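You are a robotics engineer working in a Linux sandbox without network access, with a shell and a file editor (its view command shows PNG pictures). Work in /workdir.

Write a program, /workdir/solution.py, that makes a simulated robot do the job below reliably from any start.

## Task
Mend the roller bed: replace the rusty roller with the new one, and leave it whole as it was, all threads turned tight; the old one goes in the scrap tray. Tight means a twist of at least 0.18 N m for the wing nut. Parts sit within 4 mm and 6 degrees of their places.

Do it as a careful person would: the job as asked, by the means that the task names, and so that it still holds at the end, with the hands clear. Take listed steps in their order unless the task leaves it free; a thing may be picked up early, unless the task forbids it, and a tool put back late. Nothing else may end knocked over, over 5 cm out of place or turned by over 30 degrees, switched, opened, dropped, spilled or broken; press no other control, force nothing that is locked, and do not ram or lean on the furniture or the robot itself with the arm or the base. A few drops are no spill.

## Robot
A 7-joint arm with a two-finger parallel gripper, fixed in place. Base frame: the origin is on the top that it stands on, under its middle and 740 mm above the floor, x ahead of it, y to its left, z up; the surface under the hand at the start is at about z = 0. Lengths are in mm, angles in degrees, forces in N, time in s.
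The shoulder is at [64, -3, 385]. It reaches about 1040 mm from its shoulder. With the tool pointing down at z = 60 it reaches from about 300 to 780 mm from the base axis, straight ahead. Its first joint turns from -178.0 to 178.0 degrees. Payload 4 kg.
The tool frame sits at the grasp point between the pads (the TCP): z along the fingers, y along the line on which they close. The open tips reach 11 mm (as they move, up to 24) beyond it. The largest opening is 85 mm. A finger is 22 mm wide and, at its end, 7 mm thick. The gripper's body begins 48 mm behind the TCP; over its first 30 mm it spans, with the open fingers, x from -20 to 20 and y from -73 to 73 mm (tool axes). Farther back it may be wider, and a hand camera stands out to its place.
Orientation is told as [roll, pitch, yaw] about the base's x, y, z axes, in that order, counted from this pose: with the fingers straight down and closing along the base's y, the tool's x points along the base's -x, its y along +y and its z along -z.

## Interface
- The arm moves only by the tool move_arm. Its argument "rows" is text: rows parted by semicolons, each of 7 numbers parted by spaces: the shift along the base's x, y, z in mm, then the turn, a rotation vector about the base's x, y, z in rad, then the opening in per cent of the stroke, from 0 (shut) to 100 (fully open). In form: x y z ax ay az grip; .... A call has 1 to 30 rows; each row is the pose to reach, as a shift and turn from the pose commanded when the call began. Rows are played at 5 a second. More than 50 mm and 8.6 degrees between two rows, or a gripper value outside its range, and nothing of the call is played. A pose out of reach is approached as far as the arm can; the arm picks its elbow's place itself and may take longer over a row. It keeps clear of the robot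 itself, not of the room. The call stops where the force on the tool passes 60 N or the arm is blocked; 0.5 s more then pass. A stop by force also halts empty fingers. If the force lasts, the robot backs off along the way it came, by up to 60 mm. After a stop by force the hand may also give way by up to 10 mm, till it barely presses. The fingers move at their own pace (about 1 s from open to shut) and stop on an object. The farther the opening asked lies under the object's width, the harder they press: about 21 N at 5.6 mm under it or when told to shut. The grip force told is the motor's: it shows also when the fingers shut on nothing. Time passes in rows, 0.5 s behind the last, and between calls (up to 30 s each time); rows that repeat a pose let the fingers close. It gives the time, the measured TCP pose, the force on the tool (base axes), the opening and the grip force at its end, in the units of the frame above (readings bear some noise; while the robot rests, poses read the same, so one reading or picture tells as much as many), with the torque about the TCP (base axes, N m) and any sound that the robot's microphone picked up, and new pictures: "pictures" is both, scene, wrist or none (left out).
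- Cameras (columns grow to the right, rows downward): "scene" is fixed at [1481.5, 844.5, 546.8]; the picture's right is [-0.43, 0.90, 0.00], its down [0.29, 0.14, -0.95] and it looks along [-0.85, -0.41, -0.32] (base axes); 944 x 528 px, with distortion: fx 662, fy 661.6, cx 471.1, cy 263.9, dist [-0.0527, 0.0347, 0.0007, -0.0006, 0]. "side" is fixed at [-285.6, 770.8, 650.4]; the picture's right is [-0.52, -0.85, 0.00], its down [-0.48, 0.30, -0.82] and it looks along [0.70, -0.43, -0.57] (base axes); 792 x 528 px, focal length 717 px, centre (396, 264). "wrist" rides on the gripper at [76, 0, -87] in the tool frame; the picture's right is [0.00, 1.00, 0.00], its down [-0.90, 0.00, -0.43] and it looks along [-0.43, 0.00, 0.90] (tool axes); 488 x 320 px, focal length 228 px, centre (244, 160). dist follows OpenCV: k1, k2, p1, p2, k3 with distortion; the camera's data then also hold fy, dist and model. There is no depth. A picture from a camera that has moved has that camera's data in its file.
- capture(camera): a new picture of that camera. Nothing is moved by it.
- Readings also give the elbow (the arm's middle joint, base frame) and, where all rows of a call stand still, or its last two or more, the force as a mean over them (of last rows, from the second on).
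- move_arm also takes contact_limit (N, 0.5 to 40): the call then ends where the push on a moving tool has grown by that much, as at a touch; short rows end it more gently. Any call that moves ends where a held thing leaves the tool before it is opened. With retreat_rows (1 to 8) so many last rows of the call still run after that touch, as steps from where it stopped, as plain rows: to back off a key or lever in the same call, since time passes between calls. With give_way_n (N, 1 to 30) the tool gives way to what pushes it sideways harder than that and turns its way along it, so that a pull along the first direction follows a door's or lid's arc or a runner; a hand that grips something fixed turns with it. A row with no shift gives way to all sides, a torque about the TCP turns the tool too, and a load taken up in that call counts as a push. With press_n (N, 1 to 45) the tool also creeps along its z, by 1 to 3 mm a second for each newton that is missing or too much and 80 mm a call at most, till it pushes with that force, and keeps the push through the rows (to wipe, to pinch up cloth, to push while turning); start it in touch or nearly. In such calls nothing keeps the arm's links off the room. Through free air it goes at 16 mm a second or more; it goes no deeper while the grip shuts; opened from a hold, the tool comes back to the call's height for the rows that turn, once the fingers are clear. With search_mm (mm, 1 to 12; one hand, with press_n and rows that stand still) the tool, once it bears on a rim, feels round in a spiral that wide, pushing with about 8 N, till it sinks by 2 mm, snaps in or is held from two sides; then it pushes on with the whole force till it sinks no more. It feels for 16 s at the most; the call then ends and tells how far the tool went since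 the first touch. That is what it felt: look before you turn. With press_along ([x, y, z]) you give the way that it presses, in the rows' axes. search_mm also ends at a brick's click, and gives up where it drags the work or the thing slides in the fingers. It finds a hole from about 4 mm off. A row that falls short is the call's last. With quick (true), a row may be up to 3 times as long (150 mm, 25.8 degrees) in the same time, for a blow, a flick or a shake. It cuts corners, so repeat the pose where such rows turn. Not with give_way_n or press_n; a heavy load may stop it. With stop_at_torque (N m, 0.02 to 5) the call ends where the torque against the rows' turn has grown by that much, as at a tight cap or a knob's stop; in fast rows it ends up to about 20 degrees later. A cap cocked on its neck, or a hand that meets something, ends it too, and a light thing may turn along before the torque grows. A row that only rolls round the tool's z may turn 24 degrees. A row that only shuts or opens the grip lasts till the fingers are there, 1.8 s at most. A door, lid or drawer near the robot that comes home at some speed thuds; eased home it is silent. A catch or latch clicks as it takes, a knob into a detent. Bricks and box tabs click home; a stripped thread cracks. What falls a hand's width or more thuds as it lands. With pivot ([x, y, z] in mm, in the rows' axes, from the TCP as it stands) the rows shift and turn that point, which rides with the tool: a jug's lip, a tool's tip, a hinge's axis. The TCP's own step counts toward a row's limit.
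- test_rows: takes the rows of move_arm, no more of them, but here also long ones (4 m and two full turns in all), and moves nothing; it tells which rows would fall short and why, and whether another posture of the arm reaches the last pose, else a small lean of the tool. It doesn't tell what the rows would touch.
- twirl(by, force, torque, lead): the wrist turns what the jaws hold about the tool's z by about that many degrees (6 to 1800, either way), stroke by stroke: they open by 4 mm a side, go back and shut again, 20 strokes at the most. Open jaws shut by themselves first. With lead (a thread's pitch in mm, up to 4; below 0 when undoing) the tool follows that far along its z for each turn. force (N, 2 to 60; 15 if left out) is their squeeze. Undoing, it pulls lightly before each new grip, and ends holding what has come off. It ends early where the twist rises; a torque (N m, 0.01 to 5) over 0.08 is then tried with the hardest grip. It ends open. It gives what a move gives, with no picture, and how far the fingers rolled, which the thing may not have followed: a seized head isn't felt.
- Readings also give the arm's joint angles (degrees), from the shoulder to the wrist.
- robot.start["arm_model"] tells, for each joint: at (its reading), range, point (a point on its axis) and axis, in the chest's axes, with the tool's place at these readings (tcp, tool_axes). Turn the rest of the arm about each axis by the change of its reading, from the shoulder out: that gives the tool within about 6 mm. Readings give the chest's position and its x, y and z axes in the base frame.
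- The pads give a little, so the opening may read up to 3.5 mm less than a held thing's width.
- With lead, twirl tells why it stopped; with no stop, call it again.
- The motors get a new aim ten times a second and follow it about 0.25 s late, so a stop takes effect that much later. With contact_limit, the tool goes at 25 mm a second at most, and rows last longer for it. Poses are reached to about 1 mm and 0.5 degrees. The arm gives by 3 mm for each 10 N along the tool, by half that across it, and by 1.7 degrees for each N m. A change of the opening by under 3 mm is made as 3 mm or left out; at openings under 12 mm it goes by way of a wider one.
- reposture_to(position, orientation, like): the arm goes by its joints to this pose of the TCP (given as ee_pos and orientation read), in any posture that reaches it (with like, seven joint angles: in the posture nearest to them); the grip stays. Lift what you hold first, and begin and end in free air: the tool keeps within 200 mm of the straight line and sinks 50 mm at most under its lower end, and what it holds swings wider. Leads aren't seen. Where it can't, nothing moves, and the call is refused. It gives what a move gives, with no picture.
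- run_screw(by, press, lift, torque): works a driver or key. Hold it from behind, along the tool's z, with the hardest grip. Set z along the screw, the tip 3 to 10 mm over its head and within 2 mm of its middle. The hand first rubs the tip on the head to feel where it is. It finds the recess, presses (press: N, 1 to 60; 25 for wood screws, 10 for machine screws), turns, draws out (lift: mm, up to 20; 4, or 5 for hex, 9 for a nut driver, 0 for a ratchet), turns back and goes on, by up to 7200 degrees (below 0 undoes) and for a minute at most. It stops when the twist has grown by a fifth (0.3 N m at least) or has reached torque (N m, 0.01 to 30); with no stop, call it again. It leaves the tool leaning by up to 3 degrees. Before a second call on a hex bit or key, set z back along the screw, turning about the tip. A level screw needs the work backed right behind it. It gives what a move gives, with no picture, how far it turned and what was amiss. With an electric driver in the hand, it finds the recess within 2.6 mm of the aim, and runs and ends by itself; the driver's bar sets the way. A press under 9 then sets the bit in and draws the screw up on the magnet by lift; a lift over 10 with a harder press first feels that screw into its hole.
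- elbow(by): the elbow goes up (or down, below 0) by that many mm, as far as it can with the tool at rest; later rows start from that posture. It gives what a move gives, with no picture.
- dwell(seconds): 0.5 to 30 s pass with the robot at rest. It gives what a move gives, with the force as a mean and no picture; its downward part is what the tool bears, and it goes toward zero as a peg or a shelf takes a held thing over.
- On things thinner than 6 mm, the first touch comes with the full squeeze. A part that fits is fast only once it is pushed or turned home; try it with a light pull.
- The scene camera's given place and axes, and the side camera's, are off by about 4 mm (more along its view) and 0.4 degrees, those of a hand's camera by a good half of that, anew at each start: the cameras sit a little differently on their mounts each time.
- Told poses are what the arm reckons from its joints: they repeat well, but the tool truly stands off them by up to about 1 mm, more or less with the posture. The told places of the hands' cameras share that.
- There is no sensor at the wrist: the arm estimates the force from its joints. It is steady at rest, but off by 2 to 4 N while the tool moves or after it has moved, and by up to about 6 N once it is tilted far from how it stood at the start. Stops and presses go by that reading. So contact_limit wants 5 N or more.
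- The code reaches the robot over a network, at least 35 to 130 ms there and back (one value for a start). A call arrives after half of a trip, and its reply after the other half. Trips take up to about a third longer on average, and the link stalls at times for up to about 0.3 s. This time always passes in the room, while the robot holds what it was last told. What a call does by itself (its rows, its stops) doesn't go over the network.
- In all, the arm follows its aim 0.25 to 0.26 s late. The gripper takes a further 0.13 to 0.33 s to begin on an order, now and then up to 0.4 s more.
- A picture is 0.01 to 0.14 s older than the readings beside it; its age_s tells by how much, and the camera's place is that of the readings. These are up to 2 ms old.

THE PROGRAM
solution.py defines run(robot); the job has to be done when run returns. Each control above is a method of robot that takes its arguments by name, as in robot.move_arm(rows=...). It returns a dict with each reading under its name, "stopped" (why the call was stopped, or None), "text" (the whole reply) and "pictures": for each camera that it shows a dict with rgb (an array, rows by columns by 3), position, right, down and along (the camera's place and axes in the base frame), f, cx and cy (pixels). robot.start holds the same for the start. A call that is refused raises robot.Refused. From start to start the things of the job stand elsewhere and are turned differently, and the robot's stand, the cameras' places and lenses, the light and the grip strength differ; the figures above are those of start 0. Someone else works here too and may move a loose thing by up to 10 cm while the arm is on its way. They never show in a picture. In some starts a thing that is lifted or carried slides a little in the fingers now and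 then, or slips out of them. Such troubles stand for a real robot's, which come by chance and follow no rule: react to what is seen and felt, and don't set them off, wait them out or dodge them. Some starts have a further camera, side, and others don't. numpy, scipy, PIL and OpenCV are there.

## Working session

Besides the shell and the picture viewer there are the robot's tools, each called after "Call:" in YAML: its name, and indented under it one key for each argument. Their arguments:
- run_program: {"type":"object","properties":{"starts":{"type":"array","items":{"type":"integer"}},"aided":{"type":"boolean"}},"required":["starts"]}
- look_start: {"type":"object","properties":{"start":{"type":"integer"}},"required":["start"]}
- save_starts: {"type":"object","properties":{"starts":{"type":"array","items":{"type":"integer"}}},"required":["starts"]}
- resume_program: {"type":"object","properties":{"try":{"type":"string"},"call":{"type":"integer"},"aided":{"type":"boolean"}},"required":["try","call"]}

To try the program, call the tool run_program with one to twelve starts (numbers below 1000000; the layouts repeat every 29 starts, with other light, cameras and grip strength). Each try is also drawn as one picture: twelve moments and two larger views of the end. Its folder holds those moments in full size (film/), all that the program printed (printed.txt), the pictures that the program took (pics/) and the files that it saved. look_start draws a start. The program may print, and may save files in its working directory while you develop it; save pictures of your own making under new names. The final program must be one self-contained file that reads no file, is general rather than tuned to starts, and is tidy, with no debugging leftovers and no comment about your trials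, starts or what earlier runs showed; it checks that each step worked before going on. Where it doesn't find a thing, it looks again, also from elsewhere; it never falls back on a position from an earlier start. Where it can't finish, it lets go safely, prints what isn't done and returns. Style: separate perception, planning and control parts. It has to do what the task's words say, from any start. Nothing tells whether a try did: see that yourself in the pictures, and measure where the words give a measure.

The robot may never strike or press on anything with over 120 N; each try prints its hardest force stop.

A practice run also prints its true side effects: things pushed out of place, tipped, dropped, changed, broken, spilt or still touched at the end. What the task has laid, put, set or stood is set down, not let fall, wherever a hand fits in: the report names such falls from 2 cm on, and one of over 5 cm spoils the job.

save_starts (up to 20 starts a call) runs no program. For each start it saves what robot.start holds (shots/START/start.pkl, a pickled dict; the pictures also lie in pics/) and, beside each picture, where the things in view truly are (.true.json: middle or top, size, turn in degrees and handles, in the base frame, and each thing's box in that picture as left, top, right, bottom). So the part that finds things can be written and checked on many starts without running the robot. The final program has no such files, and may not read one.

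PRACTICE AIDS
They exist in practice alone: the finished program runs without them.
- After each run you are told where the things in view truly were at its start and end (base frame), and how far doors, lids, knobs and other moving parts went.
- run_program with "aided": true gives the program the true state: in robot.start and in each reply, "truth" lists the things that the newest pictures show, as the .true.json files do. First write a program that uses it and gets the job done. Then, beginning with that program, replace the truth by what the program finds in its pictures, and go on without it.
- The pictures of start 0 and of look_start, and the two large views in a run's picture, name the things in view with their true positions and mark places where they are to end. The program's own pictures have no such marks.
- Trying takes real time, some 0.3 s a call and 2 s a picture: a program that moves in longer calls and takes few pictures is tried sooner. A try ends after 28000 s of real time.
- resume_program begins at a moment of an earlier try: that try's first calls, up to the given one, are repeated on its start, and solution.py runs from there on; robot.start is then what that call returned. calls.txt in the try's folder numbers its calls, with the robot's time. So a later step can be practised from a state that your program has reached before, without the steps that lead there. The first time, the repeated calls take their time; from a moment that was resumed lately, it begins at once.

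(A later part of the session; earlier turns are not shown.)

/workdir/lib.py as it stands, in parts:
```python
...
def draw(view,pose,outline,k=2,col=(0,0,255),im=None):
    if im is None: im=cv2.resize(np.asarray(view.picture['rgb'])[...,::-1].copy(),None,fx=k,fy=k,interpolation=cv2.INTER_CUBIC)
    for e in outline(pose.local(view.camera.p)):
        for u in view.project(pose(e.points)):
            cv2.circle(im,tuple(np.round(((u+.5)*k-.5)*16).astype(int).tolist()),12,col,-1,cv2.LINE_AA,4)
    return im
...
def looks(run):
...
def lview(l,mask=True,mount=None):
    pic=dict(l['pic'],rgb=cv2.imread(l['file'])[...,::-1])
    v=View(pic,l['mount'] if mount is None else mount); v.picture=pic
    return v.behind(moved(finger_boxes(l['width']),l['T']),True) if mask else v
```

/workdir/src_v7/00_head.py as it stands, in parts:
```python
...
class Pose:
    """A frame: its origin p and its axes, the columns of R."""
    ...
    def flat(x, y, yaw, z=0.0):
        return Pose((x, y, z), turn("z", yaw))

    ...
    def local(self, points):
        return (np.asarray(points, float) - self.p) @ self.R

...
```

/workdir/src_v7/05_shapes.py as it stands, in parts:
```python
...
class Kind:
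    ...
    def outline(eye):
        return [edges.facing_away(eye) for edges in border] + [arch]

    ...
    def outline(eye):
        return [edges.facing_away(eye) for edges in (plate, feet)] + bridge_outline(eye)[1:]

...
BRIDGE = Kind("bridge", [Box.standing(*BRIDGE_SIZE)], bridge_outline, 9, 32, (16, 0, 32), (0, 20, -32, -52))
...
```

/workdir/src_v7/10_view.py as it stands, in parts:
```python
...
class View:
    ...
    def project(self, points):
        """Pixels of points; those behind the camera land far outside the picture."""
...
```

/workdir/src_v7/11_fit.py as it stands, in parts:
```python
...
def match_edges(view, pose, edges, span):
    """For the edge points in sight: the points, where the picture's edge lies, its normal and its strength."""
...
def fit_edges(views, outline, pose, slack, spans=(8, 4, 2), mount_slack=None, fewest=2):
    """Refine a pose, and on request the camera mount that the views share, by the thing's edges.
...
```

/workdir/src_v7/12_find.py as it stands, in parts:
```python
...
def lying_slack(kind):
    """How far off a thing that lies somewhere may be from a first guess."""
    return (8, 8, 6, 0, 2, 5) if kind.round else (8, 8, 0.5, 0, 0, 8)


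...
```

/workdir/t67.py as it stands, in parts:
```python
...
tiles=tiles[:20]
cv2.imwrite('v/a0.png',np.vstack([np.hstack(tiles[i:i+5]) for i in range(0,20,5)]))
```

Call:
run_program:
  starts: [229,230,231,232,233,234,235,236,237,238,239,241]
  aided: true

```text
start 229: the program ran to its end; ended at 1046 s after 584 calls; force stops 0; side effects: none; picture: runs/065_start229/film.png
truly, at the start (base frame, mm): roller middle [342.0, 229.0, 47.0], turned 45.0 degrees; roller middle [387.0, 274.0, 47.0], turned 45.0 degrees; new roller middle [276.0, 418.0, 19.0], turned 158.0 degrees; roller middle [478.0, 365.0, 47.0], turned 45.0 degrees; side guide middle [477.0, 230.0, 68.0], turned 45.0 degrees; side guide middle [343.0, 364.0, 68.0], turned 45.0 degrees; gauge bridge middle [410.0, 297.0, 97.0], turned 45.0 degrees; wing nut middle [477.0, 230.0, 123.0], turned 45.0 degrees; wing nut middle [343.0, 364.0, 123.0], turned 45.0 degrees; rusty roller middle [433.0, 320.0, 47.0], turned 45.0 degrees; bed scrap top [652.0, 588.0, 4.0], turned 17.0 degrees
truly, at the end (base frame, mm): roller middle [342.0, 229.0, 47.0], turned 45.0 degrees; roller middle [387.0, 274.0, 47.0], turned 45.0 degrees; new roller middle [431.0, 320.0, 47.0], turned -135.0 degrees; roller middle [478.0, 365.0, 47.0], turned 45.0 degrees; side guide middle [478.0, 230.0, 68.0], turned 45.0 degrees; side guide middle [343.0, 365.0, 68.0], turned 45.0 degrees; gauge bridge middle [410.0, 298.0, 97.0], turned 45.0 degrees; wing nut middle [477.0, 230.0, 123.0], turned -103.0 degrees; wing nut middle [343.0, 364.0, 123.0], turned 107.0 degrees; rusty roller middle [681.0, 598.0, 23.0], turned 18.0 degrees; bed scrap top [652.0, 588.0, 4.0], turned 17.0 degrees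; leaflet middle [98.0, 507.0, 133.0], turned 50.0 degrees
The roller bed is mended.
DROP side guide i #216 z161; back #216; locate side guide #218; locate scrap tray #276; back #293; locate rusty roller #294; DROP side guide i #355 z66; back #355; locate side guide #357; back #582 calls 585 t 1046.3

start 230: the program ran to its end; ended at 1060 s after 590 calls; force stops 0; side effects: none; picture: runs/065_start230/film.png
truly, at the start (base frame, mm): roller middle [307.0, 335.0, 47.0], turned 45.0 degrees; roller middle [352.0, 380.0, 47.0], turned 45.0 degrees; new roller middle [257.0, 274.0, 19.0], turned -132.0 degrees; roller middle [443.0, 471.0, 47.0], turned 45.0 degrees; side guide middle [442.0, 336.0, 68.0], turned 45.0 degrees; side guide middle [308.0, 470.0, 68.0], turned 45.0 degrees; gauge bridge middle [375.0, 403.0, 97.0], turned 45.0 degrees; wing nut middle [442.0, 336.0, 123.0], turned 45.0 degrees; wing nut middle [307.0, 470.0, 123.0], turned 45.0 degrees; rusty roller middle [397.0, 426.0, 47.0], turned 45.0 degrees; bed scrap top [542.0, 659.0, 4.0], turned 14.0 degrees; leaflet middle [103.0, 565.0, 133.0], turned 54.0 degrees
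truly, at the end (base frame, mm): roller middle [307.0, 335.0, 47.0], turned 45.0 degrees; roller middle [352.0, 380.0, 47.0], turned 45.0 degrees; new roller middle [397.0, 425.0, 47.0], turned -135.0 degrees; roller middle [443.0, 471.0, 47.0], turned 45.0 degrees; side guide middle [442.0, 337.0, 68.0], turned 45.0 degrees; side guide middle [307.0, 471.0, 68.0], turned 45.0 degrees; gauge bridge middle [375.0, 403.0, 97.0], turned 45.0 degrees; wing nut middle [442.0, 336.0, 123.0], turned -98.0 degrees; wing nut middle [308.0, 470.0, 123.0], turned 82.0 degrees; rusty roller middle [544.0, 660.0, 23.0], turned 14.0 degrees; bed scrap top [542.0, 659.0, 4.0], turned 14.0 degrees; leaflet middle [103.0, 565.0, 133.0], turned 54.0 degrees; scrap tray middle [542.0, 659.0, 20.0], turned 14.0 degrees
The roller bed is mended.
DROP bridge is no #349 z67; back #349; locate bridge #351; DROP bridge is no #374 z63; back #374; locate bridge #376; back #588 calls 591 t 1060.0

start 231: the program ran to its end; ended at 962 s after 533 calls; force stops 0; side effects: none; picture: runs/065_start231/film.png
truly, at the start (base frame, mm): roller middle [546.0, 380.0, 47.0], turned 180.0 degrees; roller middle [482.0, 380.0, 47.0], turned 180.0 degrees; new roller middle [683.0, 360.0, 27.0], turned 180.0 degrees; roller middle [354.0, 380.0, 47.0], turned 180.0 degrees; side guide middle [450.0, 475.0, 68.0], turned -180.0 degrees; side guide middle [450.0, 285.0, 68.0], turned -180.0 degrees; gauge bridge middle [450.0, 380.0, 97.0], turned -180.0 degrees; wing nut middle [450.0, 475.0, 123.0], turned -180.0 degrees; wing nut middle [450.0, 285.0, 123.0], turned -180.0 degrees; rusty roller middle [418.0, 380.0, 47.0], turned 180.0 degrees; bed scrap top [167.0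, 325.0, 4.0], turned 170.0 degrees; scrap tray middle [167.0, 325.0, 20.0], turned 170.0 degrees
truly, at the end (base frame, mm): roller middle [546.0, 380.0, 47.0], turned 180.0 degrees; roller middle [482.0, 380.0, 47.0], turned 180.0 degrees; new roller middle [418.0, 381.0, 47.0], turned -180.0 degrees; roller middle [354.0, 380.0, 47.0], turned 180.0 degrees; side guide middle [451.0, 476.0, 68.0], turned 180.0 degrees; side guide middle [451.0, 286.0, 68.0], turned -180.0 degrees; gauge bridge middle [450.0, 381.0, 97.0], turned 180.0 degrees; wing nut middle [450.0, 475.0, 123.0], turned -91.0 degrees; wing nut middle [450.0, 285.0, 123.0], turned -125.0 degrees; rusty roller middle [164.0, 326.0, 23.0], turned 170.0 degrees; bed scrap top [167.0, 325.0, 4.0], turned 170.0 degrees; scrap tray middle [167.0, 325.0, 20.0], turned 170.0 degrees; leaflet middle [551.0, 94.0, 133.0], turned 173.0 degrees
The roller bed is mended.
back #531 calls 534 t 962.0

start 232: the program ran to its end; ended at 1022 s after 555 calls; force stops 0; side effects: none; picture: runs/065_start232/film.png
truly, at the start (base frame, mm): roller middle [546.0, 380.0, 47.0], turned 180.0 degrees; roller middle [482.0, 380.0, 47.0], turned 180.0 degrees; new roller middle [683.0, 360.0, 27.0], turned 180.0 degrees; roller middle [354.0, 380.0, 47.0], turned 180.0 degrees; side guide middle [450.0, 475.0, 68.0], turned -180.0 degrees; side guide middle [450.0, 285.0, 68.0], turned -180.0 degrees; gauge bridge middle [450.0, 380.0, 97.0], turned -180.0 degrees; wing nut middle [450.0, 475.0, 123.0], turned -180.0 degrees; wing nut middle [450.0, 285.0, 123.0], turned -180.0 degrees; rusty roller middle [418.0, 380.0, 47.0], turned 180.0 degrees; bed scrap top [128.0, 301.0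, 4.0], turned -178.0 degrees; scrap tray middle [128.0, 301.0, 20.0], turned -178.0 degrees
truly, at the end (base frame, mm): roller middle [546.0, 380.0, 47.0], turned 180.0 degrees; roller middle [482.0, 380.0, 47.0], turned 180.0 degrees; new roller middle [418.0, 381.0, 47.0], turned -180.0 degrees; roller middle [354.0, 380.0, 47.0], turned 180.0 degrees; side guide middle [451.0, 475.0, 68.0], turned 180.0 degrees; side guide middle [451.0, 285.0, 68.0], turned -180.0 degrees; gauge bridge middle [451.0, 380.0, 97.0], turned 180.0 degrees; wing nut middle [450.0, 475.0, 123.0], turned -89.0 degrees; wing nut middle [450.0, 285.0, 123.0], turned -105.0 degrees; rusty roller middle [125.0, 302.0, 23.0], turned -177.0 degrees; bed scrap top [128.0, 301.0, 4.0], turned -178.0 degrees; scrap tray middle [128.0, 301.0, 20.0], turned -178.0 degrees
The roller bed is mended.
back #301; locate side guide #302; back #553 calls 556 t 1021.4

start 233: the program ran to its end; ended at 986 s after 553 calls; force stops 0; side effects: none; picture: runs/065_start233/film.png
truly, at the start (base frame, mm): roller middle [271.0, 371.0, 47.0], turned 45.0 degrees; roller middle [317.0, 416.0, 47.0], turned 45.0 degrees; new roller middle [161.0, 288.0, 27.0], turned 45.0 degrees; roller middle [407.0, 506.0, 47.0], turned 45.0 degrees; side guide middle [407.0, 371.0, 68.0], turned 45.0 degrees; side guide middle [272.0, 506.0, 68.0], turned 45.0 degrees; gauge bridge middle [339.0, 438.0, 97.0], turned 45.0 degrees; wing nut middle [407.0, 371.0, 123.0], turned 45.0 degrees; wing nut middle [272.0, 506.0, 123.0], turned 45.0 degrees; rusty roller middle [362.0, 461.0, 47.0], turned 45.0 degrees; bed scrap top [469.0, 721.0, 4.0], turned 20.0 degrees
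truly, at the end (base frame, mm): roller middle [271.0, 371.0, 47.0], turned 45.0 degrees; roller middle [317.0, 416.0, 47.0], turned 45.0 degrees; new roller middle [362.0, 462.0, 47.0], turned 45.0 degrees; roller middle [407.0, 506.0, 47.0], turned 45.0 degrees; side guide middle [407.0, 372.0, 68.0], turned 45.0 degrees; side guide middle [272.0, 507.0, 68.0], turned 45.0 degrees; gauge bridge middle [339.0, 439.0, 97.0], turned 45.0 degrees; wing nut middle [407.0, 371.0, 123.0], turned -100.0 degrees; wing nut middle [272.0, 506.0, 123.0], turned -66.0 degrees; rusty roller middle [469.0, 722.0, 23.0], turned 20.0 degrees; bed scrap top [469.0, 721.0, 4.0], turned 20.0 degrees; leaflet middle [27.0, 558.0, 133.0], turned 41.0 degrees; scrap tray middle [469.0, 721.0, 20.0], turned 20.0 degrees
The roller bed is mended.
back #551 calls 554 t 986.2

start 234: the program ran to its end; ended at 1151 s after 641 calls; force stops 0; side effects: none; picture: runs/065_start234/film.png
truly, at the start (base frame, mm): roller middle [655.0, -188.0, 47.0], turned 135.0 degrees; roller middle [610.0, -143.0, 47.0], turned 135.0 degrees; new roller middle [737.0, -298.0, 27.0], turned 135.0 degrees; roller middle [519.0, -52.0, 47.0], turned 135.0 degrees; side guide middle [654.0, -53.0, 68.0], turned 135.0 degrees; side guide middle [520.0, -187.0, 68.0], turned 135.0 degrees; gauge bridge middle [587.0, -120.0, 97.0], turned 135.0 degrees; wing nut middle [654.0, -53.0, 123.0], turned 135.0 degrees; wing nut middle [520.0, -187.0, 123.0], turned 135.0 degrees; rusty roller middle [564.0, -97.0, 47.0], turned 135.0 degrees; bed scrap top [323.0, 165.0, 4.0], turned 134.0 degrees; scrap tray middle [323.0, 165.0, 20.0], turned 134.0 degrees
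truly, at the end (base frame, mm): roller middle [655.0, -188.0, 47.0], turned 135.0 degrees; roller middle [610.0, -143.0, 47.0], turned 135.0 degrees; new roller middle [566.0, -97.0, 47.0], turned -45.0 degrees; roller middle [520.0, -53.0, 47.0], turned 135.0 degrees; side guide middle [654.0, -52.0, 68.0], turned 135.0 degrees; side guide middle [520.0, -187.0, 68.0], turned 135.0 degrees; gauge bridge middle [587.0, -119.0, 97.0], turned 135.0 degrees; wing nut middle [654.0, -53.0, 123.0], turned -137.0 degrees; wing nut middle [520.0, -187.0, 123.0], turned -154.0 degrees; rusty roller middle [325.0, 163.0, 23.0], turned 134.0 degrees; bed scrap top [323.0, 165.0, 4.0], turned 134.0 degrees; leaflet middle [327.0, -231.0, 133.0], turned 142.0 degrees
The roller bed is mended.
DROP side guide i #306 z66; back #306; locate side guide #308; stand_up side guide #317; locate side guide #352; back #516; locate wing nut #517; get_free wing nut #526; back #542; locate wing nut #544; back #639 calls 642 t 1150.8

start 235: the program ran to its end; ended at 952 s after 537 calls; force stops 0; side effects: none; picture: runs/065_start235/film.png
truly, at the start (base frame, mm): roller middle [342.0, 300.0, 47.0], turned 45.0 degrees; roller middle [387.0, 345.0, 47.0], turned 45.0 degrees; new roller middle [232.0, 217.0, 27.0], turned 45.0 degrees; roller middle [478.0, 436.0, 47.0], turned 45.0 degrees; side guide middle [477.0, 301.0, 68.0], turned 45.0 degrees; side guide middle [343.0, 435.0, 68.0], turned 45.0 degrees; gauge bridge middle [410.0, 368.0, 97.0], turned 45.0 degrees; wing nut middle [477.0, 301.0, 123.0], turned 45.0 degrees; wing nut middle [343.0, 435.0, 123.0], turned 45.0 degrees; rusty roller middle [433.0, 390.0, 47.0], turned 45.0 degrees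; bed scrap top [597.0, 575.0, 4.0], turned 33.0 degrees; leaflet middle [252.0, 656.0, 133.0], turned 44.0 degrees
truly, at the end (base frame, mm): roller middle [342.0, 300.0, 47.0], turned 45.0 degrees; roller middle [387.0, 345.0, 47.0], turned 45.0 degrees; new roller middle [434.0, 390.0, 47.0], turned 45.0 degrees; roller middle [478.0, 436.0, 47.0], turned 45.0 degrees; side guide middle [478.0, 301.0, 68.0], turned 45.0 degrees; side guide middle [343.0, 436.0, 68.0], turned 45.0 degrees; gauge bridge middle [410.0, 368.0, 97.0], turned 45.0 degrees; wing nut middle [477.0, 301.0, 123.0], turned -104.0 degrees; wing nut middle [343.0, 435.0, 123.0], turned 100.0 degrees; rusty roller middle [596.0, 575.0, 23.0], turned 33.0 degrees; bed scrap top [597.0, 575.0, 4.0], turned 33.0 degrees; leaflet middle [252.0, 656.0, 133.0], turned 44.0 degrees; scrap tray middle [597.0, 575.0, 20.0], turned 33.0 degrees
The roller bed is mended.
back #535 calls 538 t 952.1

start 236: the program ran to its end; ended at 1324 s after 708 calls; force stops 0; side effects: none; picture: runs/065_start236/film.png
truly, at the start (base frame, mm): roller middle [546.0, 380.0, 47.0], turned 180.0 degrees; roller middle [482.0, 380.0, 47.0], turned 180.0 degrees; new roller middle [683.0, 360.0, 27.0], turned 180.0 degrees; roller middle [354.0, 380.0, 47.0], turned 180.0 degrees; side guide middle [450.0, 475.0, 68.0], turned -180.0 degrees; side guide middle [450.0, 285.0, 68.0], turned -180.0 degrees; gauge bridge middle [450.0, 380.0, 97.0], turned -180.0 degrees; wing nut middle [450.0, 475.0, 123.0], turned -180.0 degrees; wing nut middle [450.0, 285.0, 123.0], turned -180.0 degrees; rusty roller middle [418.0, 380.0, 47.0], turned 180.0 degrees; bed scrap top [130.0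, 292.0, 4.0], turned 151.0 degrees; leaflet middle [533.0, 64.0, 133.0], turned -177.0 degrees
truly, at the end (base frame, mm): roller middle [546.0, 380.0, 47.0], turned 180.0 degrees; roller middle [482.0, 380.0, 47.0], turned 180.0 degrees; new roller middle [418.0, 380.0, 47.0], turned 180.0 degrees; roller middle [354.0, 380.0, 47.0], turned 180.0 degrees; side guide middle [451.0, 475.0, 68.0], turned -180.0 degrees; side guide middle [450.0, 285.0, 68.0], turned -180.0 degrees; gauge bridge middle [450.0, 379.0, 97.0], turned 0.0 degrees; wing nut middle [450.0, 475.0, 123.0], turned -81.0 degrees; wing nut middle [450.0, 285.0, 123.0], turned 80.0 degrees; rusty roller middle [127.0, 313.0, 23.0], turned 151.0 degrees; bed scrap top [130.0, 292.0, 4.0], turned 151.0 degrees; scrap tray middle [130.0, 292.0, 20.0], turned 151.0 degrees; leaflet middle [533.0, 64.0, 133.0], turned -177.0 degrees
The roller bed is mended.
back #346; locate bridge #347; stand_up bridge #368; back #376; locate bridge #377; stand_up bridge #389; back #399; locate bridge #400; back #421; locate bridge #422; stand_up bridge #435; back #443; locate bridge #444; stand_up bridge #457; back #467; locate bridge #468; stand_up bridge #478; back #488; locate bridge #489; back #523; locate bridge #524; back #706 calls 709 t 1324.1

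start 237: the program ran to its end; ended at 1097 s after 574 calls; force stops 0; side effects: none; picture: runs/065_start237/film.png
truly, at the start (base frame, mm): roller middle [271.0, 371.0, 47.0], turned 45.0 degrees; roller middle [317.0, 416.0, 47.0], turned 45.0 degrees; new roller middle [161.0, 288.0, 27.0], turned 45.0 degrees; roller middle [407.0, 506.0, 47.0], turned 45.0 degrees; side guide middle [407.0, 371.0, 68.0], turned 45.0 degrees; side guide middle [272.0, 506.0, 68.0], turned 45.0 degrees; gauge bridge middle [339.0, 438.0, 97.0], turned 45.0 degrees; wing nut middle [407.0, 371.0, 123.0], turned 45.0 degrees; wing nut middle [272.0, 506.0, 123.0], turned 45.0 degrees; rusty roller middle [362.0, 461.0, 47.0], turned 45.0 degrees; bed scrap top [498.0, 649.0, 4.0], turned 44.0 degrees; leaflet middle [142.0, 677.0, 133.0], turned 52.0 degrees
truly, at the end (base frame, mm): roller middle [271.0, 371.0, 47.0], turned 45.0 degrees; roller middle [317.0, 416.0, 47.0], turned 45.0 degrees; new roller middle [362.0, 462.0, 47.0], turned 45.0 degrees; roller middle [407.0, 506.0, 47.0], turned 45.0 degrees; side guide middle [407.0, 372.0, 68.0], turned 45.0 degrees; side guide middle [271.0, 506.0, 68.0], turned 45.0 degrees; gauge bridge middle [341.0, 438.0, 97.0], turned -135.0 degrees; wing nut middle [407.0, 371.0, 123.0], turned -110.0 degrees; wing nut middle [272.0, 506.0, 123.0], turned -72.0 degrees; rusty roller middle [496.0, 647.0, 23.0], turned 44.0 degrees; bed scrap top [498.0, 649.0, 4.0], turned 44.0 degrees; leaflet middle [142.0, 677.0, 133.0], turned 52.0 degrees; scrap tray middle [498.0, 649.0, 20.0], turned 44.0 degrees
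The roller bed is mended.
back #311; locate side guide #312; back #346; locate bridge #347; stand_up bridge #356; back #360; locate bridge #361; back #572 calls 575 t 1096.7

start 238: the program ran to its end; ended at 1063 s after 601 calls; force stops 0; side effects: none; picture: runs/065_start238/film.png
truly, at the start (base frame, mm): roller middle [236.0, 335.0, 47.0], turned 45.0 degrees; roller middle [281.0, 380.0, 47.0], turned 45.0 degrees; new roller middle [125.0, 253.0, 27.0], turned 45.0 degrees; roller middle [372.0, 471.0, 47.0], turned 45.0 degrees; side guide middle [371.0, 336.0, 68.0], turned 45.0 degrees; side guide middle [237.0, 470.0, 68.0], turned 45.0 degrees; gauge bridge middle [304.0, 403.0, 97.0], turned 45.0 degrees; wing nut middle [371.0, 336.0, 123.0], turned 45.0 degrees; wing nut middle [237.0, 470.0, 123.0], turned 45.0 degrees; rusty roller middle [327.0, 426.0, 47.0], turned 45.0 degrees; bed scrap top [436.0, 699.0, 4.0], turned 33.0 degrees
truly, at the end (base frame, mm): roller middle [236.0, 335.0, 47.0], turned 45.0 degrees; roller middle [281.0, 380.0, 47.0], turned 45.0 degrees; new roller middle [326.0, 426.0, 47.0], turned 45.0 degrees; roller middle [372.0, 471.0, 47.0], turned 45.0 degrees; side guide middle [372.0, 337.0, 68.0], turned 45.0 degrees; side guide middle [237.0, 471.0, 68.0], turned 45.0 degrees; gauge bridge middle [305.0, 404.0, 97.0], turned 45.0 degrees; wing nut middle [371.0, 336.0, 123.0], turned -66.0 degrees; wing nut middle [237.0, 470.0, 123.0], turned 126.0 degrees; rusty roller middle [433.0, 698.0, 23.0], turned 33.0 degrees; bed scrap top [436.0, 699.0, 4.0], turned 33.0 degrees; leaflet middle [-7.0, 624.0, 133.0], turned 48.0 degrees; scrap tray middle [436.0, 699.0, 20.0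], turned 33.0 degrees
The roller bed is mended.
DROP new roller i #281 z76; back #281; locate new roller #283; back #369; locate bridge #370; back #599 calls 602 t 1063.0

start 239: the program ran to its end; ended at 1079 s after 591 calls; force stops 0; side effects: none; picture: runs/065_start239/film.png
truly, at the start (base frame, mm): roller middle [655.0, -117.0, 47.0], turned 135.0 degrees; roller middle [610.0, -72.0, 47.0], turned 135.0 degrees; new roller middle [737.0, -228.0, 27.0], turned 135.0 degrees; roller middle [519.0, 18.0, 47.0], turned 135.0 degrees; side guide middle [654.0, 18.0, 68.0], turned 135.0 degrees; side guide middle [520.0, -117.0, 68.0], turned 135.0 degrees; gauge bridge middle [587.0, -49.0, 97.0], turned 135.0 degrees; wing nut middle [654.0, 18.0, 123.0], turned 135.0 degrees; wing nut middle [520.0, -117.0, 123.0], turned 135.0 degrees; rusty roller middle [564.0, -27.0, 47.0], turned 135.0 degrees; bed scrap top [317.0, 143.0, 4.0], turned 144.0 degrees; leaflet middle [293.0, -246.0, 133.0], turned 138.0 degrees; scrap tray middle [317.0, 143.0, 20.0], turned 144.0 degrees
truly, at the end (base frame, mm): roller middle [655.0, -117.0, 47.0], turned 135.0 degrees; roller middle [610.0, -72.0, 47.0], turned 135.0 degrees; new roller middle [565.0, -25.0, 47.0], turned 135.0 degrees; roller middle [519.0, 18.0, 47.0], turned 135.0 degrees; side guide middle [655.0, 18.0, 68.0], turned 135.0 degrees; side guide middle [521.0, -116.0, 68.0], turned 135.0 degrees; gauge bridge middle [587.0, -49.0, 97.0], turned 135.0 degrees; wing nut middle [654.0, 18.0, 123.0], turned -127.0 degrees; wing nut middle [520.0, -117.0, 123.0], turned -147.0 degrees; rusty roller middle [318.0, 142.0, 23.0], turned 144.0 degrees; bed scrap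 top [317.0, 143.0, 4.0], turned 144.0 degrees; leaflet middle [293.0, -246.0, 133.0], turned 138.0 degrees; scrap tray middle [317.0, 143.0, 20.0], turned 144.0 degrees
The roller bed is mended.
DROP wing nut is  #188 z47; back #188; locate wing nut #190; back #589 calls 592 t 1079.4

start 241: the program ran to its end; ended at 1121 s after 594 calls; force stops 0; side effects: none; picture: runs/065_start241/film.png
truly, at the start (base frame, mm): roller middle [454.0, -80.0, 47.0], turned 0.0 degrees; roller middle [518.0, -80.0, 47.0], turned 0.0 degrees; new roller middle [477.0, 92.0, 19.0], turned -106.0 degrees; roller middle [646.0, -80.0, 47.0], turned 0.0 degrees; side guide middle [550.0, -175.0, 68.0], turned 0.0 degrees; side guide middle [550.0, 15.0, 68.0], turned 0.0 degrees; gauge bridge middle [550.0, -80.0, 97.0], turned 0.0 degrees; wing nut middle [550.0, -175.0, 123.0], turned 0.0 degrees; wing nut middle [550.0, 15.0, 123.0], turned 0.0 degrees; rusty roller middle [582.0, -80.0, 47.0], turned 0.0 degrees; bed scrap top [934.0, 35.0, 4.0], turned 18.0 degrees; leaflet middle [601.0, 289.0, 133.0], turned 3.0 degrees
truly, at the end (base frame, mm): roller middle [454.0, -80.0, 47.0], turned 0.0 degrees; roller middle [518.0, -80.0, 47.0], turned 0.0 degrees; new roller middle [582.0, -82.0, 47.0], turned 180.0 degrees; roller middle [646.0, -80.0, 47.0], turned 0.0 degrees; side guide middle [551.0, -176.0, 68.0], turned 0.0 degrees; side guide middle [551.0, 14.0, 68.0], turned 0.0 degrees; gauge bridge middle [551.0, -80.0, 97.0], turned 0.0 degrees; wing nut middle [550.0, -175.0, 123.0], turned -172.0 degrees; wing nut middle [550.0, 15.0, 123.0], turned -132.0 degrees; rusty roller middle [974.0, 47.0, 23.0], turned 18.0 degrees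; bed scrap top [934.0, 36.0, 4.0], turned 18.0 degrees; leaflet middle [601.0, 289.0, 133.0], turned 3.0 degrees
The roller bed is mended.
back #274; locate rusty roller #275; back #310; back #324; locate new roller #325; back #592 calls 595 t 1120.6
```

```bash
cd /workdir; show(){ n=$(grep -n "back_off  #$2" runs/$1/log.txt | head -1| cut -d: -f1); sed -n "$((n-$3)),$((n+$4))p" runs/$1/log.txt | grep -v "! Lost\|! Setback" | cut -c1-150; echo; }; show 065_start236 346 8 75; show 065_start237 346 8 22
```

```text
    = None
  > see_again side guide #340
    = q0.93 [1.9 0.3 0.9][ 0.  -1.2  0.1] ERR [1.  0.6 1.3] yaw -0.3 tilt 0
> fit bridge #341
  > take bridge #341
    still_there #346 False q0.58 [362.1 196.4   0. ][ 0.   0.  -0.2] ERR [-1.9  0.4 -0. ] yaw -0.2 tilt 0
> back_off  #346
> locate bridge #347
  = TOPPLED [363.2 176.6  -0.2][  0.    0.  179.9] ERR [ -0.8 -19.4   0.8] yaw -0.1 tilt 0
> stand_up bridge #368
  > take bridge #368
    still_there #376 False q0.57 [363.2 176.6  -0.2][  0.    0.  179.9] ERR [ -0.8 -19.4   0.8] yaw -0.1 tilt 0
> back_off  #376
> locate bridge #377
  = TOPPLED [363.2 176.5  -0.2][  0.    0.  179.8] ERR [ -0.8 -19.5   0.8] yaw -0.2 tilt 0
> stand_up bridge #389
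  > take bridge #389
    still_there #397 True q0.57 [363.2 176.5  -0.2][  0.    0.  179.8] ERR [ -0.8 -19.5   0.8] yaw -0.2 tilt 0
    #399 t734 [362.5 184.9  52.9] F [0.8, 1.0, 0.2] Tz 0.16 w 30.4 stopped in row 2: the force on the tool changed by as much as was asked; the comman
> back_off  #399
> locate bridge #400
  =  [363.4 195.2  -0.2][  0.    0.  179.8] ERR [-0.6 -0.8 -0.2] yaw -0.2 tilt 0
> fit bridge #413
  > take bridge #413
    still_there #421 False q0.50 [363.4 195.2  -0.2][  0.    0.  179.8] ERR [-0.6 -0.8 -0.2] yaw -0.2 tilt 0
> back_off  #421
> locate bridge #422
  = TOPPLED [362.9 176.6  -0.3][  0.    0.  179.7] ERR [ -1.1 -19.4   0.7] yaw -0.3 tilt 0
> stand_up bridge #435
  > take bridge #435
    still_there #443 False q0.60 [362.9 176.6  -0.3][  0.    0.  179.7] ERR [ -1.1 -19.4   0.7] yaw -0.3 tilt 0
> back_off  #443
> locate bridge #444
  = TOPPLED [362.8 176.5  -0.2][  0.    0.  179.8] ERR [ -1.2 -19.5   0.8] yaw -0.2 tilt 0
> stand_up bridge #457
  > take bridge #457
    still_there #465 True q0.61 [366.4 176.4  -0.2][  0.    0.  179.9] ERR [  2.4 -19.6   0.8] yaw -0.1 tilt 0
    #467 t863 [336.9 186.3  53. ] F [0.3, 1.2, 0.1] Tz 0.04 w 30.0 stopped in row 2: the force on the tool changed by as much as was asked; the comman
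> back_off  #467
> locate bridge #468
  = TOPPLED [362.9 176.5  -0.3][  0.    0.  179.7] ERR [ -1.1 -19.5   0.7] yaw -0.3 tilt 0
> stand_up bridge #478
  > take bridge #478
    still_there #486 True q0.57 [362.9 176.5  -0.3][  0.    0.  179.7] ERR [ -1.1 -19.5   0.7] yaw -0.3 tilt 0
    #488 t905 [363.  185.3  53. ] F [0.6, 0.7, 1.1] Tz -0.02 w 30.4 stopped in row 2: the force on the tool changed by as much as was asked; the comma
> back_off  #488
> locate bridge #489
  =  [363.3 195.3  -0.1][  0.    0.  179.8] ERR [-0.7 -0.7 -0.1] yaw -0.2 tilt 0
> fit bridge #502
  > take bridge #502
    still_there #507 True q0.69 [364.  196.6   0.2][  0.    0.  179.7] ERR [-0.   0.6  0.2] yaw -0.3 tilt 0
    still_there #510 True q0.75 [363.4 196.3  -0. ][  0.    0.  179.8] ERR [-0.6  0.3 -0. ] yaw -0.2 tilt 0
    inspect #512 True q0.84 [-37.4  -0.3  34.2][   1.2    0.  -180. ] ERR [-1.8  0.  -1.6] yaw 0.0 tilt 0
    > lift  #512
      inspect #514 True q0.91 [-37.8  -0.7  33.7][ -0.1  -0.  179.8] ERR [-1.6  1.1 -1.8] yaw -0.2 tilt 0
  > insert  #514
    inspect #517 True q1.00 [-38.7  -0.2  36.2][  0.7  -0.  179.8] ERR [ 0.1  1.3 -4.3] yaw -0.2 tilt 0
    inspect #520 True q0.88 [-38.2  -0.1  35. ][ -0.1  -0.  179.8] ERR [-0.4  1.  -2.4] yaw -0.5 tilt 0
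    > let_go  #520
    = None
  > see_again bridge #522
    = q0.76 [ 0.9 -0.3 -4.8][-0.  -0.8  0.1] ERR [ 0.1  2.1 -4.4] yaw -0.3 tilt 0
> back_off  #523
> locate bridge #524
  =  [449.8 380.4  82.4][ 0.   0.  89.6] ERR [-0.2  1.4  0.4] yaw -0.4 tilt 0
> fit bridge #533
> fasten wing nut #533
  > put_on  #533
    > bring  #533

    = None
  > see_again side guide #341
    = q0.95 [1.9 0.2 1.4][-0.1 -0.3  0. ] ERR [ 1.7 -0.2  1. ] yaw 0.5 tilt 0
> fit bridge #342
  > take bridge #342
    still_there #346 False q0.55 [259.5 611.8   0. ][ 0.   0.  53.1] ERR [-0.5 -3.2  0. ] yaw 0.1 tilt 0
> back_off  #346
> locate bridge #347
  = TOPPLED [275.6 602.4  -0.5][   0.     0.  -126.5] ERR [ 15.6 -12.6   0.5] yaw 0.5 tilt 0
> stand_up bridge #356
  > take bridge #356
    still_there #360 False q0.56 [275.6 602.4  -0.5][   0.     0.  -126.5] ERR [ 15.6 -12.6   0.5] yaw 0.5 tilt 0
> back_off  #360
> locate bridge #361
  =  [261.  613.5  -0.4][   0.     0.  -126.5] ERR [ 1.  -1.5 -0.4] yaw 0.5 tilt 0
> fit bridge #370
  > take bridge #370
    still_there #374 True q0.69 [260.5 612.9  -0.2][   0.     0.  -126.8] ERR [ 0.5 -2.1 -0.2] yaw 0.2 tilt 0
    still_there #377 True q0.78 [260.1 612.5  -0.3][   0.     0.  -126.7] ERR [ 0.1 -2.5 -0.3] yaw 0.3 tilt 0
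    inspect #379 True q0.79 [-19.1   0.4  24.1][  9.7   0.2 179.3] ERR [-1.3 -2.3  8. ] yaw -0.4 tilt 0
    > lift  #379
      inspect #381 True q0.85 [-18.9   0.4  25.4][  9.3   0.2 179.3] ERR [-0.8 -2.5  7.3] yaw -0.5 tilt 0
  > insert  #381
    inspect #385 True q0.91 [-16.2   1.   34.6][  -1.7   -0.2 -179.7] ERR [-0.9 -0.8 -2.4] yaw 0.1 tilt 6
    #387 t751 [351.  426.8 140.8] F [-2.6, 0.3, -2.0] Tz -0.07 w 31.6 stopped in row 2: the force on the tool changed by as much as was asked; the com
    inspect #388 True q0.91 [-15.2   1.2  36.3][   0.5   -0.2 -179.6] ERR [-1.3 -1.3 -3.7] yaw 0.4 tilt 0
    inspect #390 True q0.97 [-15.5   1.2  36.3][   0.6   -0.2 -179.6] ERR [-1.4 -1.4 -4.4] yaw 0.4 tilt 0
```

```bash
cd /workdir; cat > t71.py <<'E'
from lib import *
import sys
ims=[]
for run,ns in (('065_start236',(346,351,354,356)),('065_start237',(346,351,354,356))):
    L=looks(run); print([n for n in sorted(L) if 344<n<380])
    ks=[n for n in sorted(L) if n>=346][:4]
    for n in ks:
        im=cv2.imread(L[n]['file']); cv2.putText(im,run[-3:]+' '+str(n),(5,20),0,.7,(0,255,255),2); ims.append(im)
cv2.imwrite('v/a0.png',np.vstack([np.hstack(ims[i:i+4]) for i in range(0,8,4)]))
E
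python3 t71.py
```

```text
[346, 351, 358, 360, 363, 366, 368, 376]
[346, 351, 354, 356, 360, 365, 368, 370, 374, 377, 379]
```

View /workdir/v/a0.png

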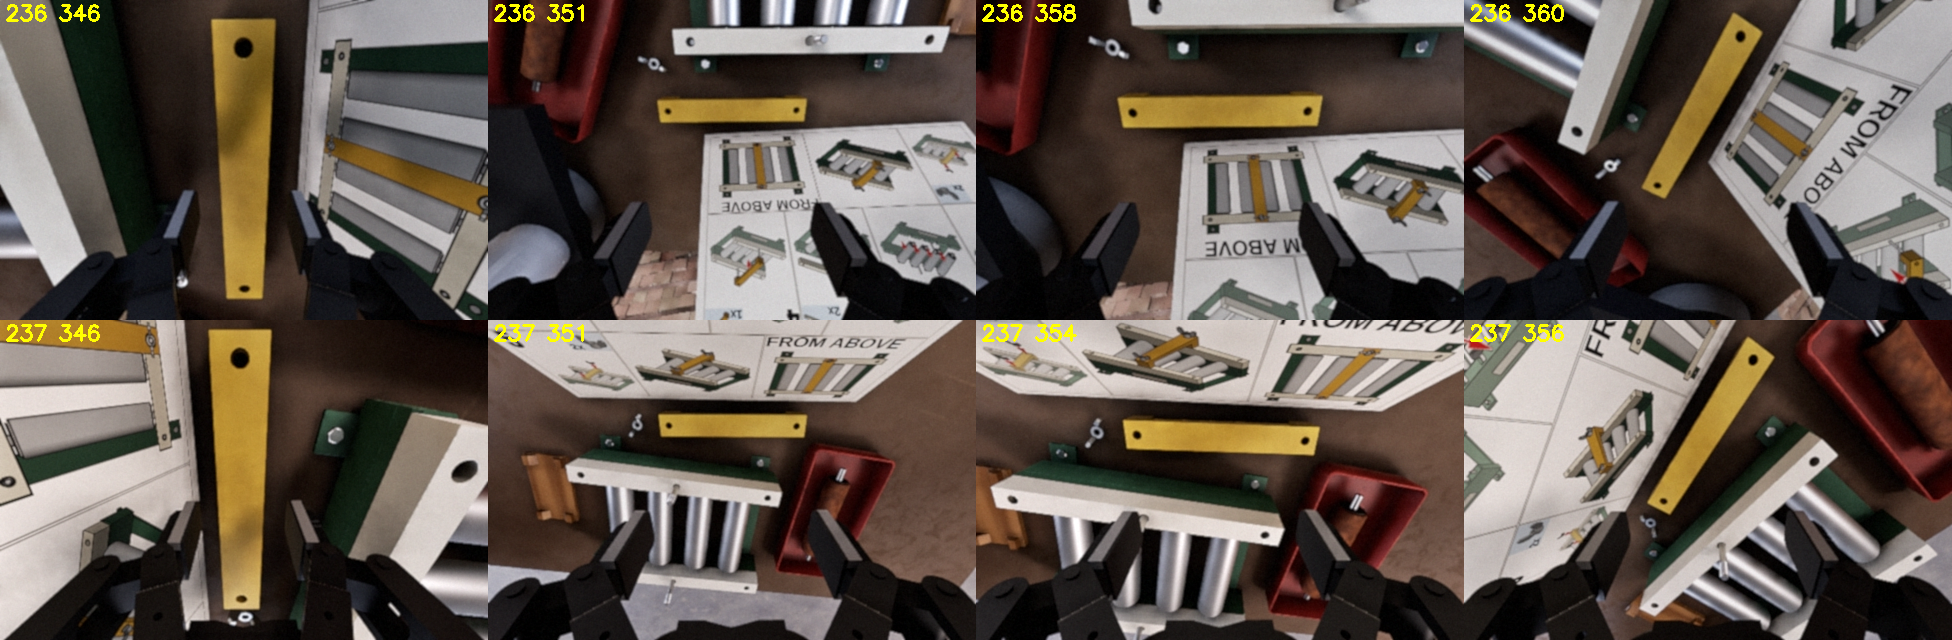

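```bash
cd /workdir; cat > t72.py <<'E'
from lib import *
import sys
np.set_printoptions(precision=2,suppress=True,linewidth=200)
ims=[]
for run,n,p in (('065_start236',346,Pose.flat(364,196,0)),('065_start237',346,Pose.flat(260,615,53))):
    L=looks(run); l=L[n]; print(run,l['mount'],l['pic'].get('f'),{k:v for k,v in l['pic'].items() if k not in('rgb','right','down','along','position')})
    print([ (k,L[k]['mount']) for k in sorted(L)[:12:3]])
    v=lview(l); pose,q=fit_edges([v],BRIDGE.outline,p,lying_slack(BRIDGE)); print(pose.p,pose.yaw,q)
    for e in BRIDGE.outline(pose.local(v.camera.p)):
        pts,found,normal,st=match_edges(v,pose,e,3)
        if len(pts): print(len(pts),np.sum((v.project(pose(pts))-found)*normal,1)[::max(1,len(pts)//14)],st.mean())
    ims.append(draw(v,pose,BRIDGE.outline,3)[:,430:1030])
cv2.imwrite('v/a0.png',np.hstack(ims))
E
python3 t72.py; grep -m2 "mount" runs/065_start23[67]/log.txt
```

```text
065_start236 [ 0.92 -2.34  1.69  0.3  -0.18  0.34] 228.1 {'f': 228.1, 'cx': 244.0, 'cy': 160.0, 'age_s': 0.046}
[(8, array([0., 0., 0., 0., 0., 0.])), (14, array([0., 0., 0., 0., 0., 0.])), (23, array([ 0.92, -2.34,  1.69,  0.3 , -0.18,  0.34])), (111, array([ 0.92, -2.34,  1.69,  0.3 , -0.18,  0.34]))]
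[362.29 196.65   0.1 ] -0.22214271239466246 0.5625
108 [ 0.39 -0.08  0.01 -0.11 -0.55 -0.39  0.01 -0.13 -1.07 -0.25 -0.67 -0.02 -1.33 -0.04 -0.01 -0.01] 0.9700174
24 [ 2.    1.98  2.    2.06  2.    2.    2.    2.    2.01  2.    2.03  2.06  0.08 -0.47  0.08  0.12  0.04  0.03  0.04  0.03  0.05  0.02  0.07  0.08] 0.97607154
16 [ 0.65  0.66  0.48 -0.06 -1.63 -3.5  -3.   -3.   -3.   -2.5  -3.   -2.5  -1.75  0.03  0.64  0.7 ] 0.864075
16 [-1.   -1.04 -1.   -1.45 -1.38 -1.43 -1.7  -1.61 -1.91 -2.   -1.75 -1.59 -1.65 -1.28 -1.57 -1.5 ] 0.9681295
065_start237 [ 1.09  2.84 -1.45  0.32  0.12 -0.24] 228.1 {'f': 228.1, 'cx': 244.0, 'cy': 160.0, 'age_s': 0.034}
[(3, array([0., 0., 0., 0., 0., 0.])), (9, array([0., 0., 0., 0., 0., 0.])), (17, array([ 1.09,  2.84, -1.45,  0.32,  0.12, -0.24])), (100, array([ 1.09,  2.84, -1.45,  0.32,  0.12, -0.24]))]
[260.23 612.76   0.35] 53.21764021381152 0.578125
108 [-0.33 -0.42 -0.52 -0.2  -0.47 -0.19  0.32 -0.17 -0.05 -0.23  0.04 -0.63 -0.43 -1.   -0.15  0.28] 0.963449
24 [ 1.73  1.69  1.5   1.5   1.59  1.51  1.67  1.78  1.67  1.9   1.86  1.76 -0.12 -0.19  0.04 -0.17  0.3   0.4   0.21  0.28  0.18  0.17  0.02  0.06] 0.9101694
16 [ 3.    2.56  1.67  1.38 -3.33 -3.5  -3.5  -3.5  -3.32 -2.81 -2.75 -2.5  -1.43  0.68  0.95  1.32] 0.22804129
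16 [-0.82 -1.5  -1.5  -1.5  -0.96 -1.14 -1.78 -1.86 -1.6  -1.44 -1.52 -1.21 -1.42 -1.   -1.06 -0.89] 1.0
runs/065_start236/log.txt:  = [449.8 380.4   0.4][ 0.   0.  -0.4] mount [ 0.9 -2.3  1.7  0.3 -0.2  0.3]
runs/065_start236/log.txt:    #611 t1147 [449.6 284.7 138.6] F [1.3, 0.5, -1.7] Tz 0.09 w 16.0 stopped in row 9: the torque grew by the amount asked; the commanded pose is now the measured one 
runs/065_start237/log.txt:  = [339.9 437.   -0.4][ 0.   0.  45.5] mount [ 1.1  2.8 -1.5  0.3  0.1 -0.2]
runs/065_start237/log.txt:    #479 t925 [406.5 371.1 138.5] F [-2.3, -0.4, 0.0] Tz 0.01 w 16.0 stopped in row 12: the torque grew by the amount asked; the commanded pose is now the measured one 
```

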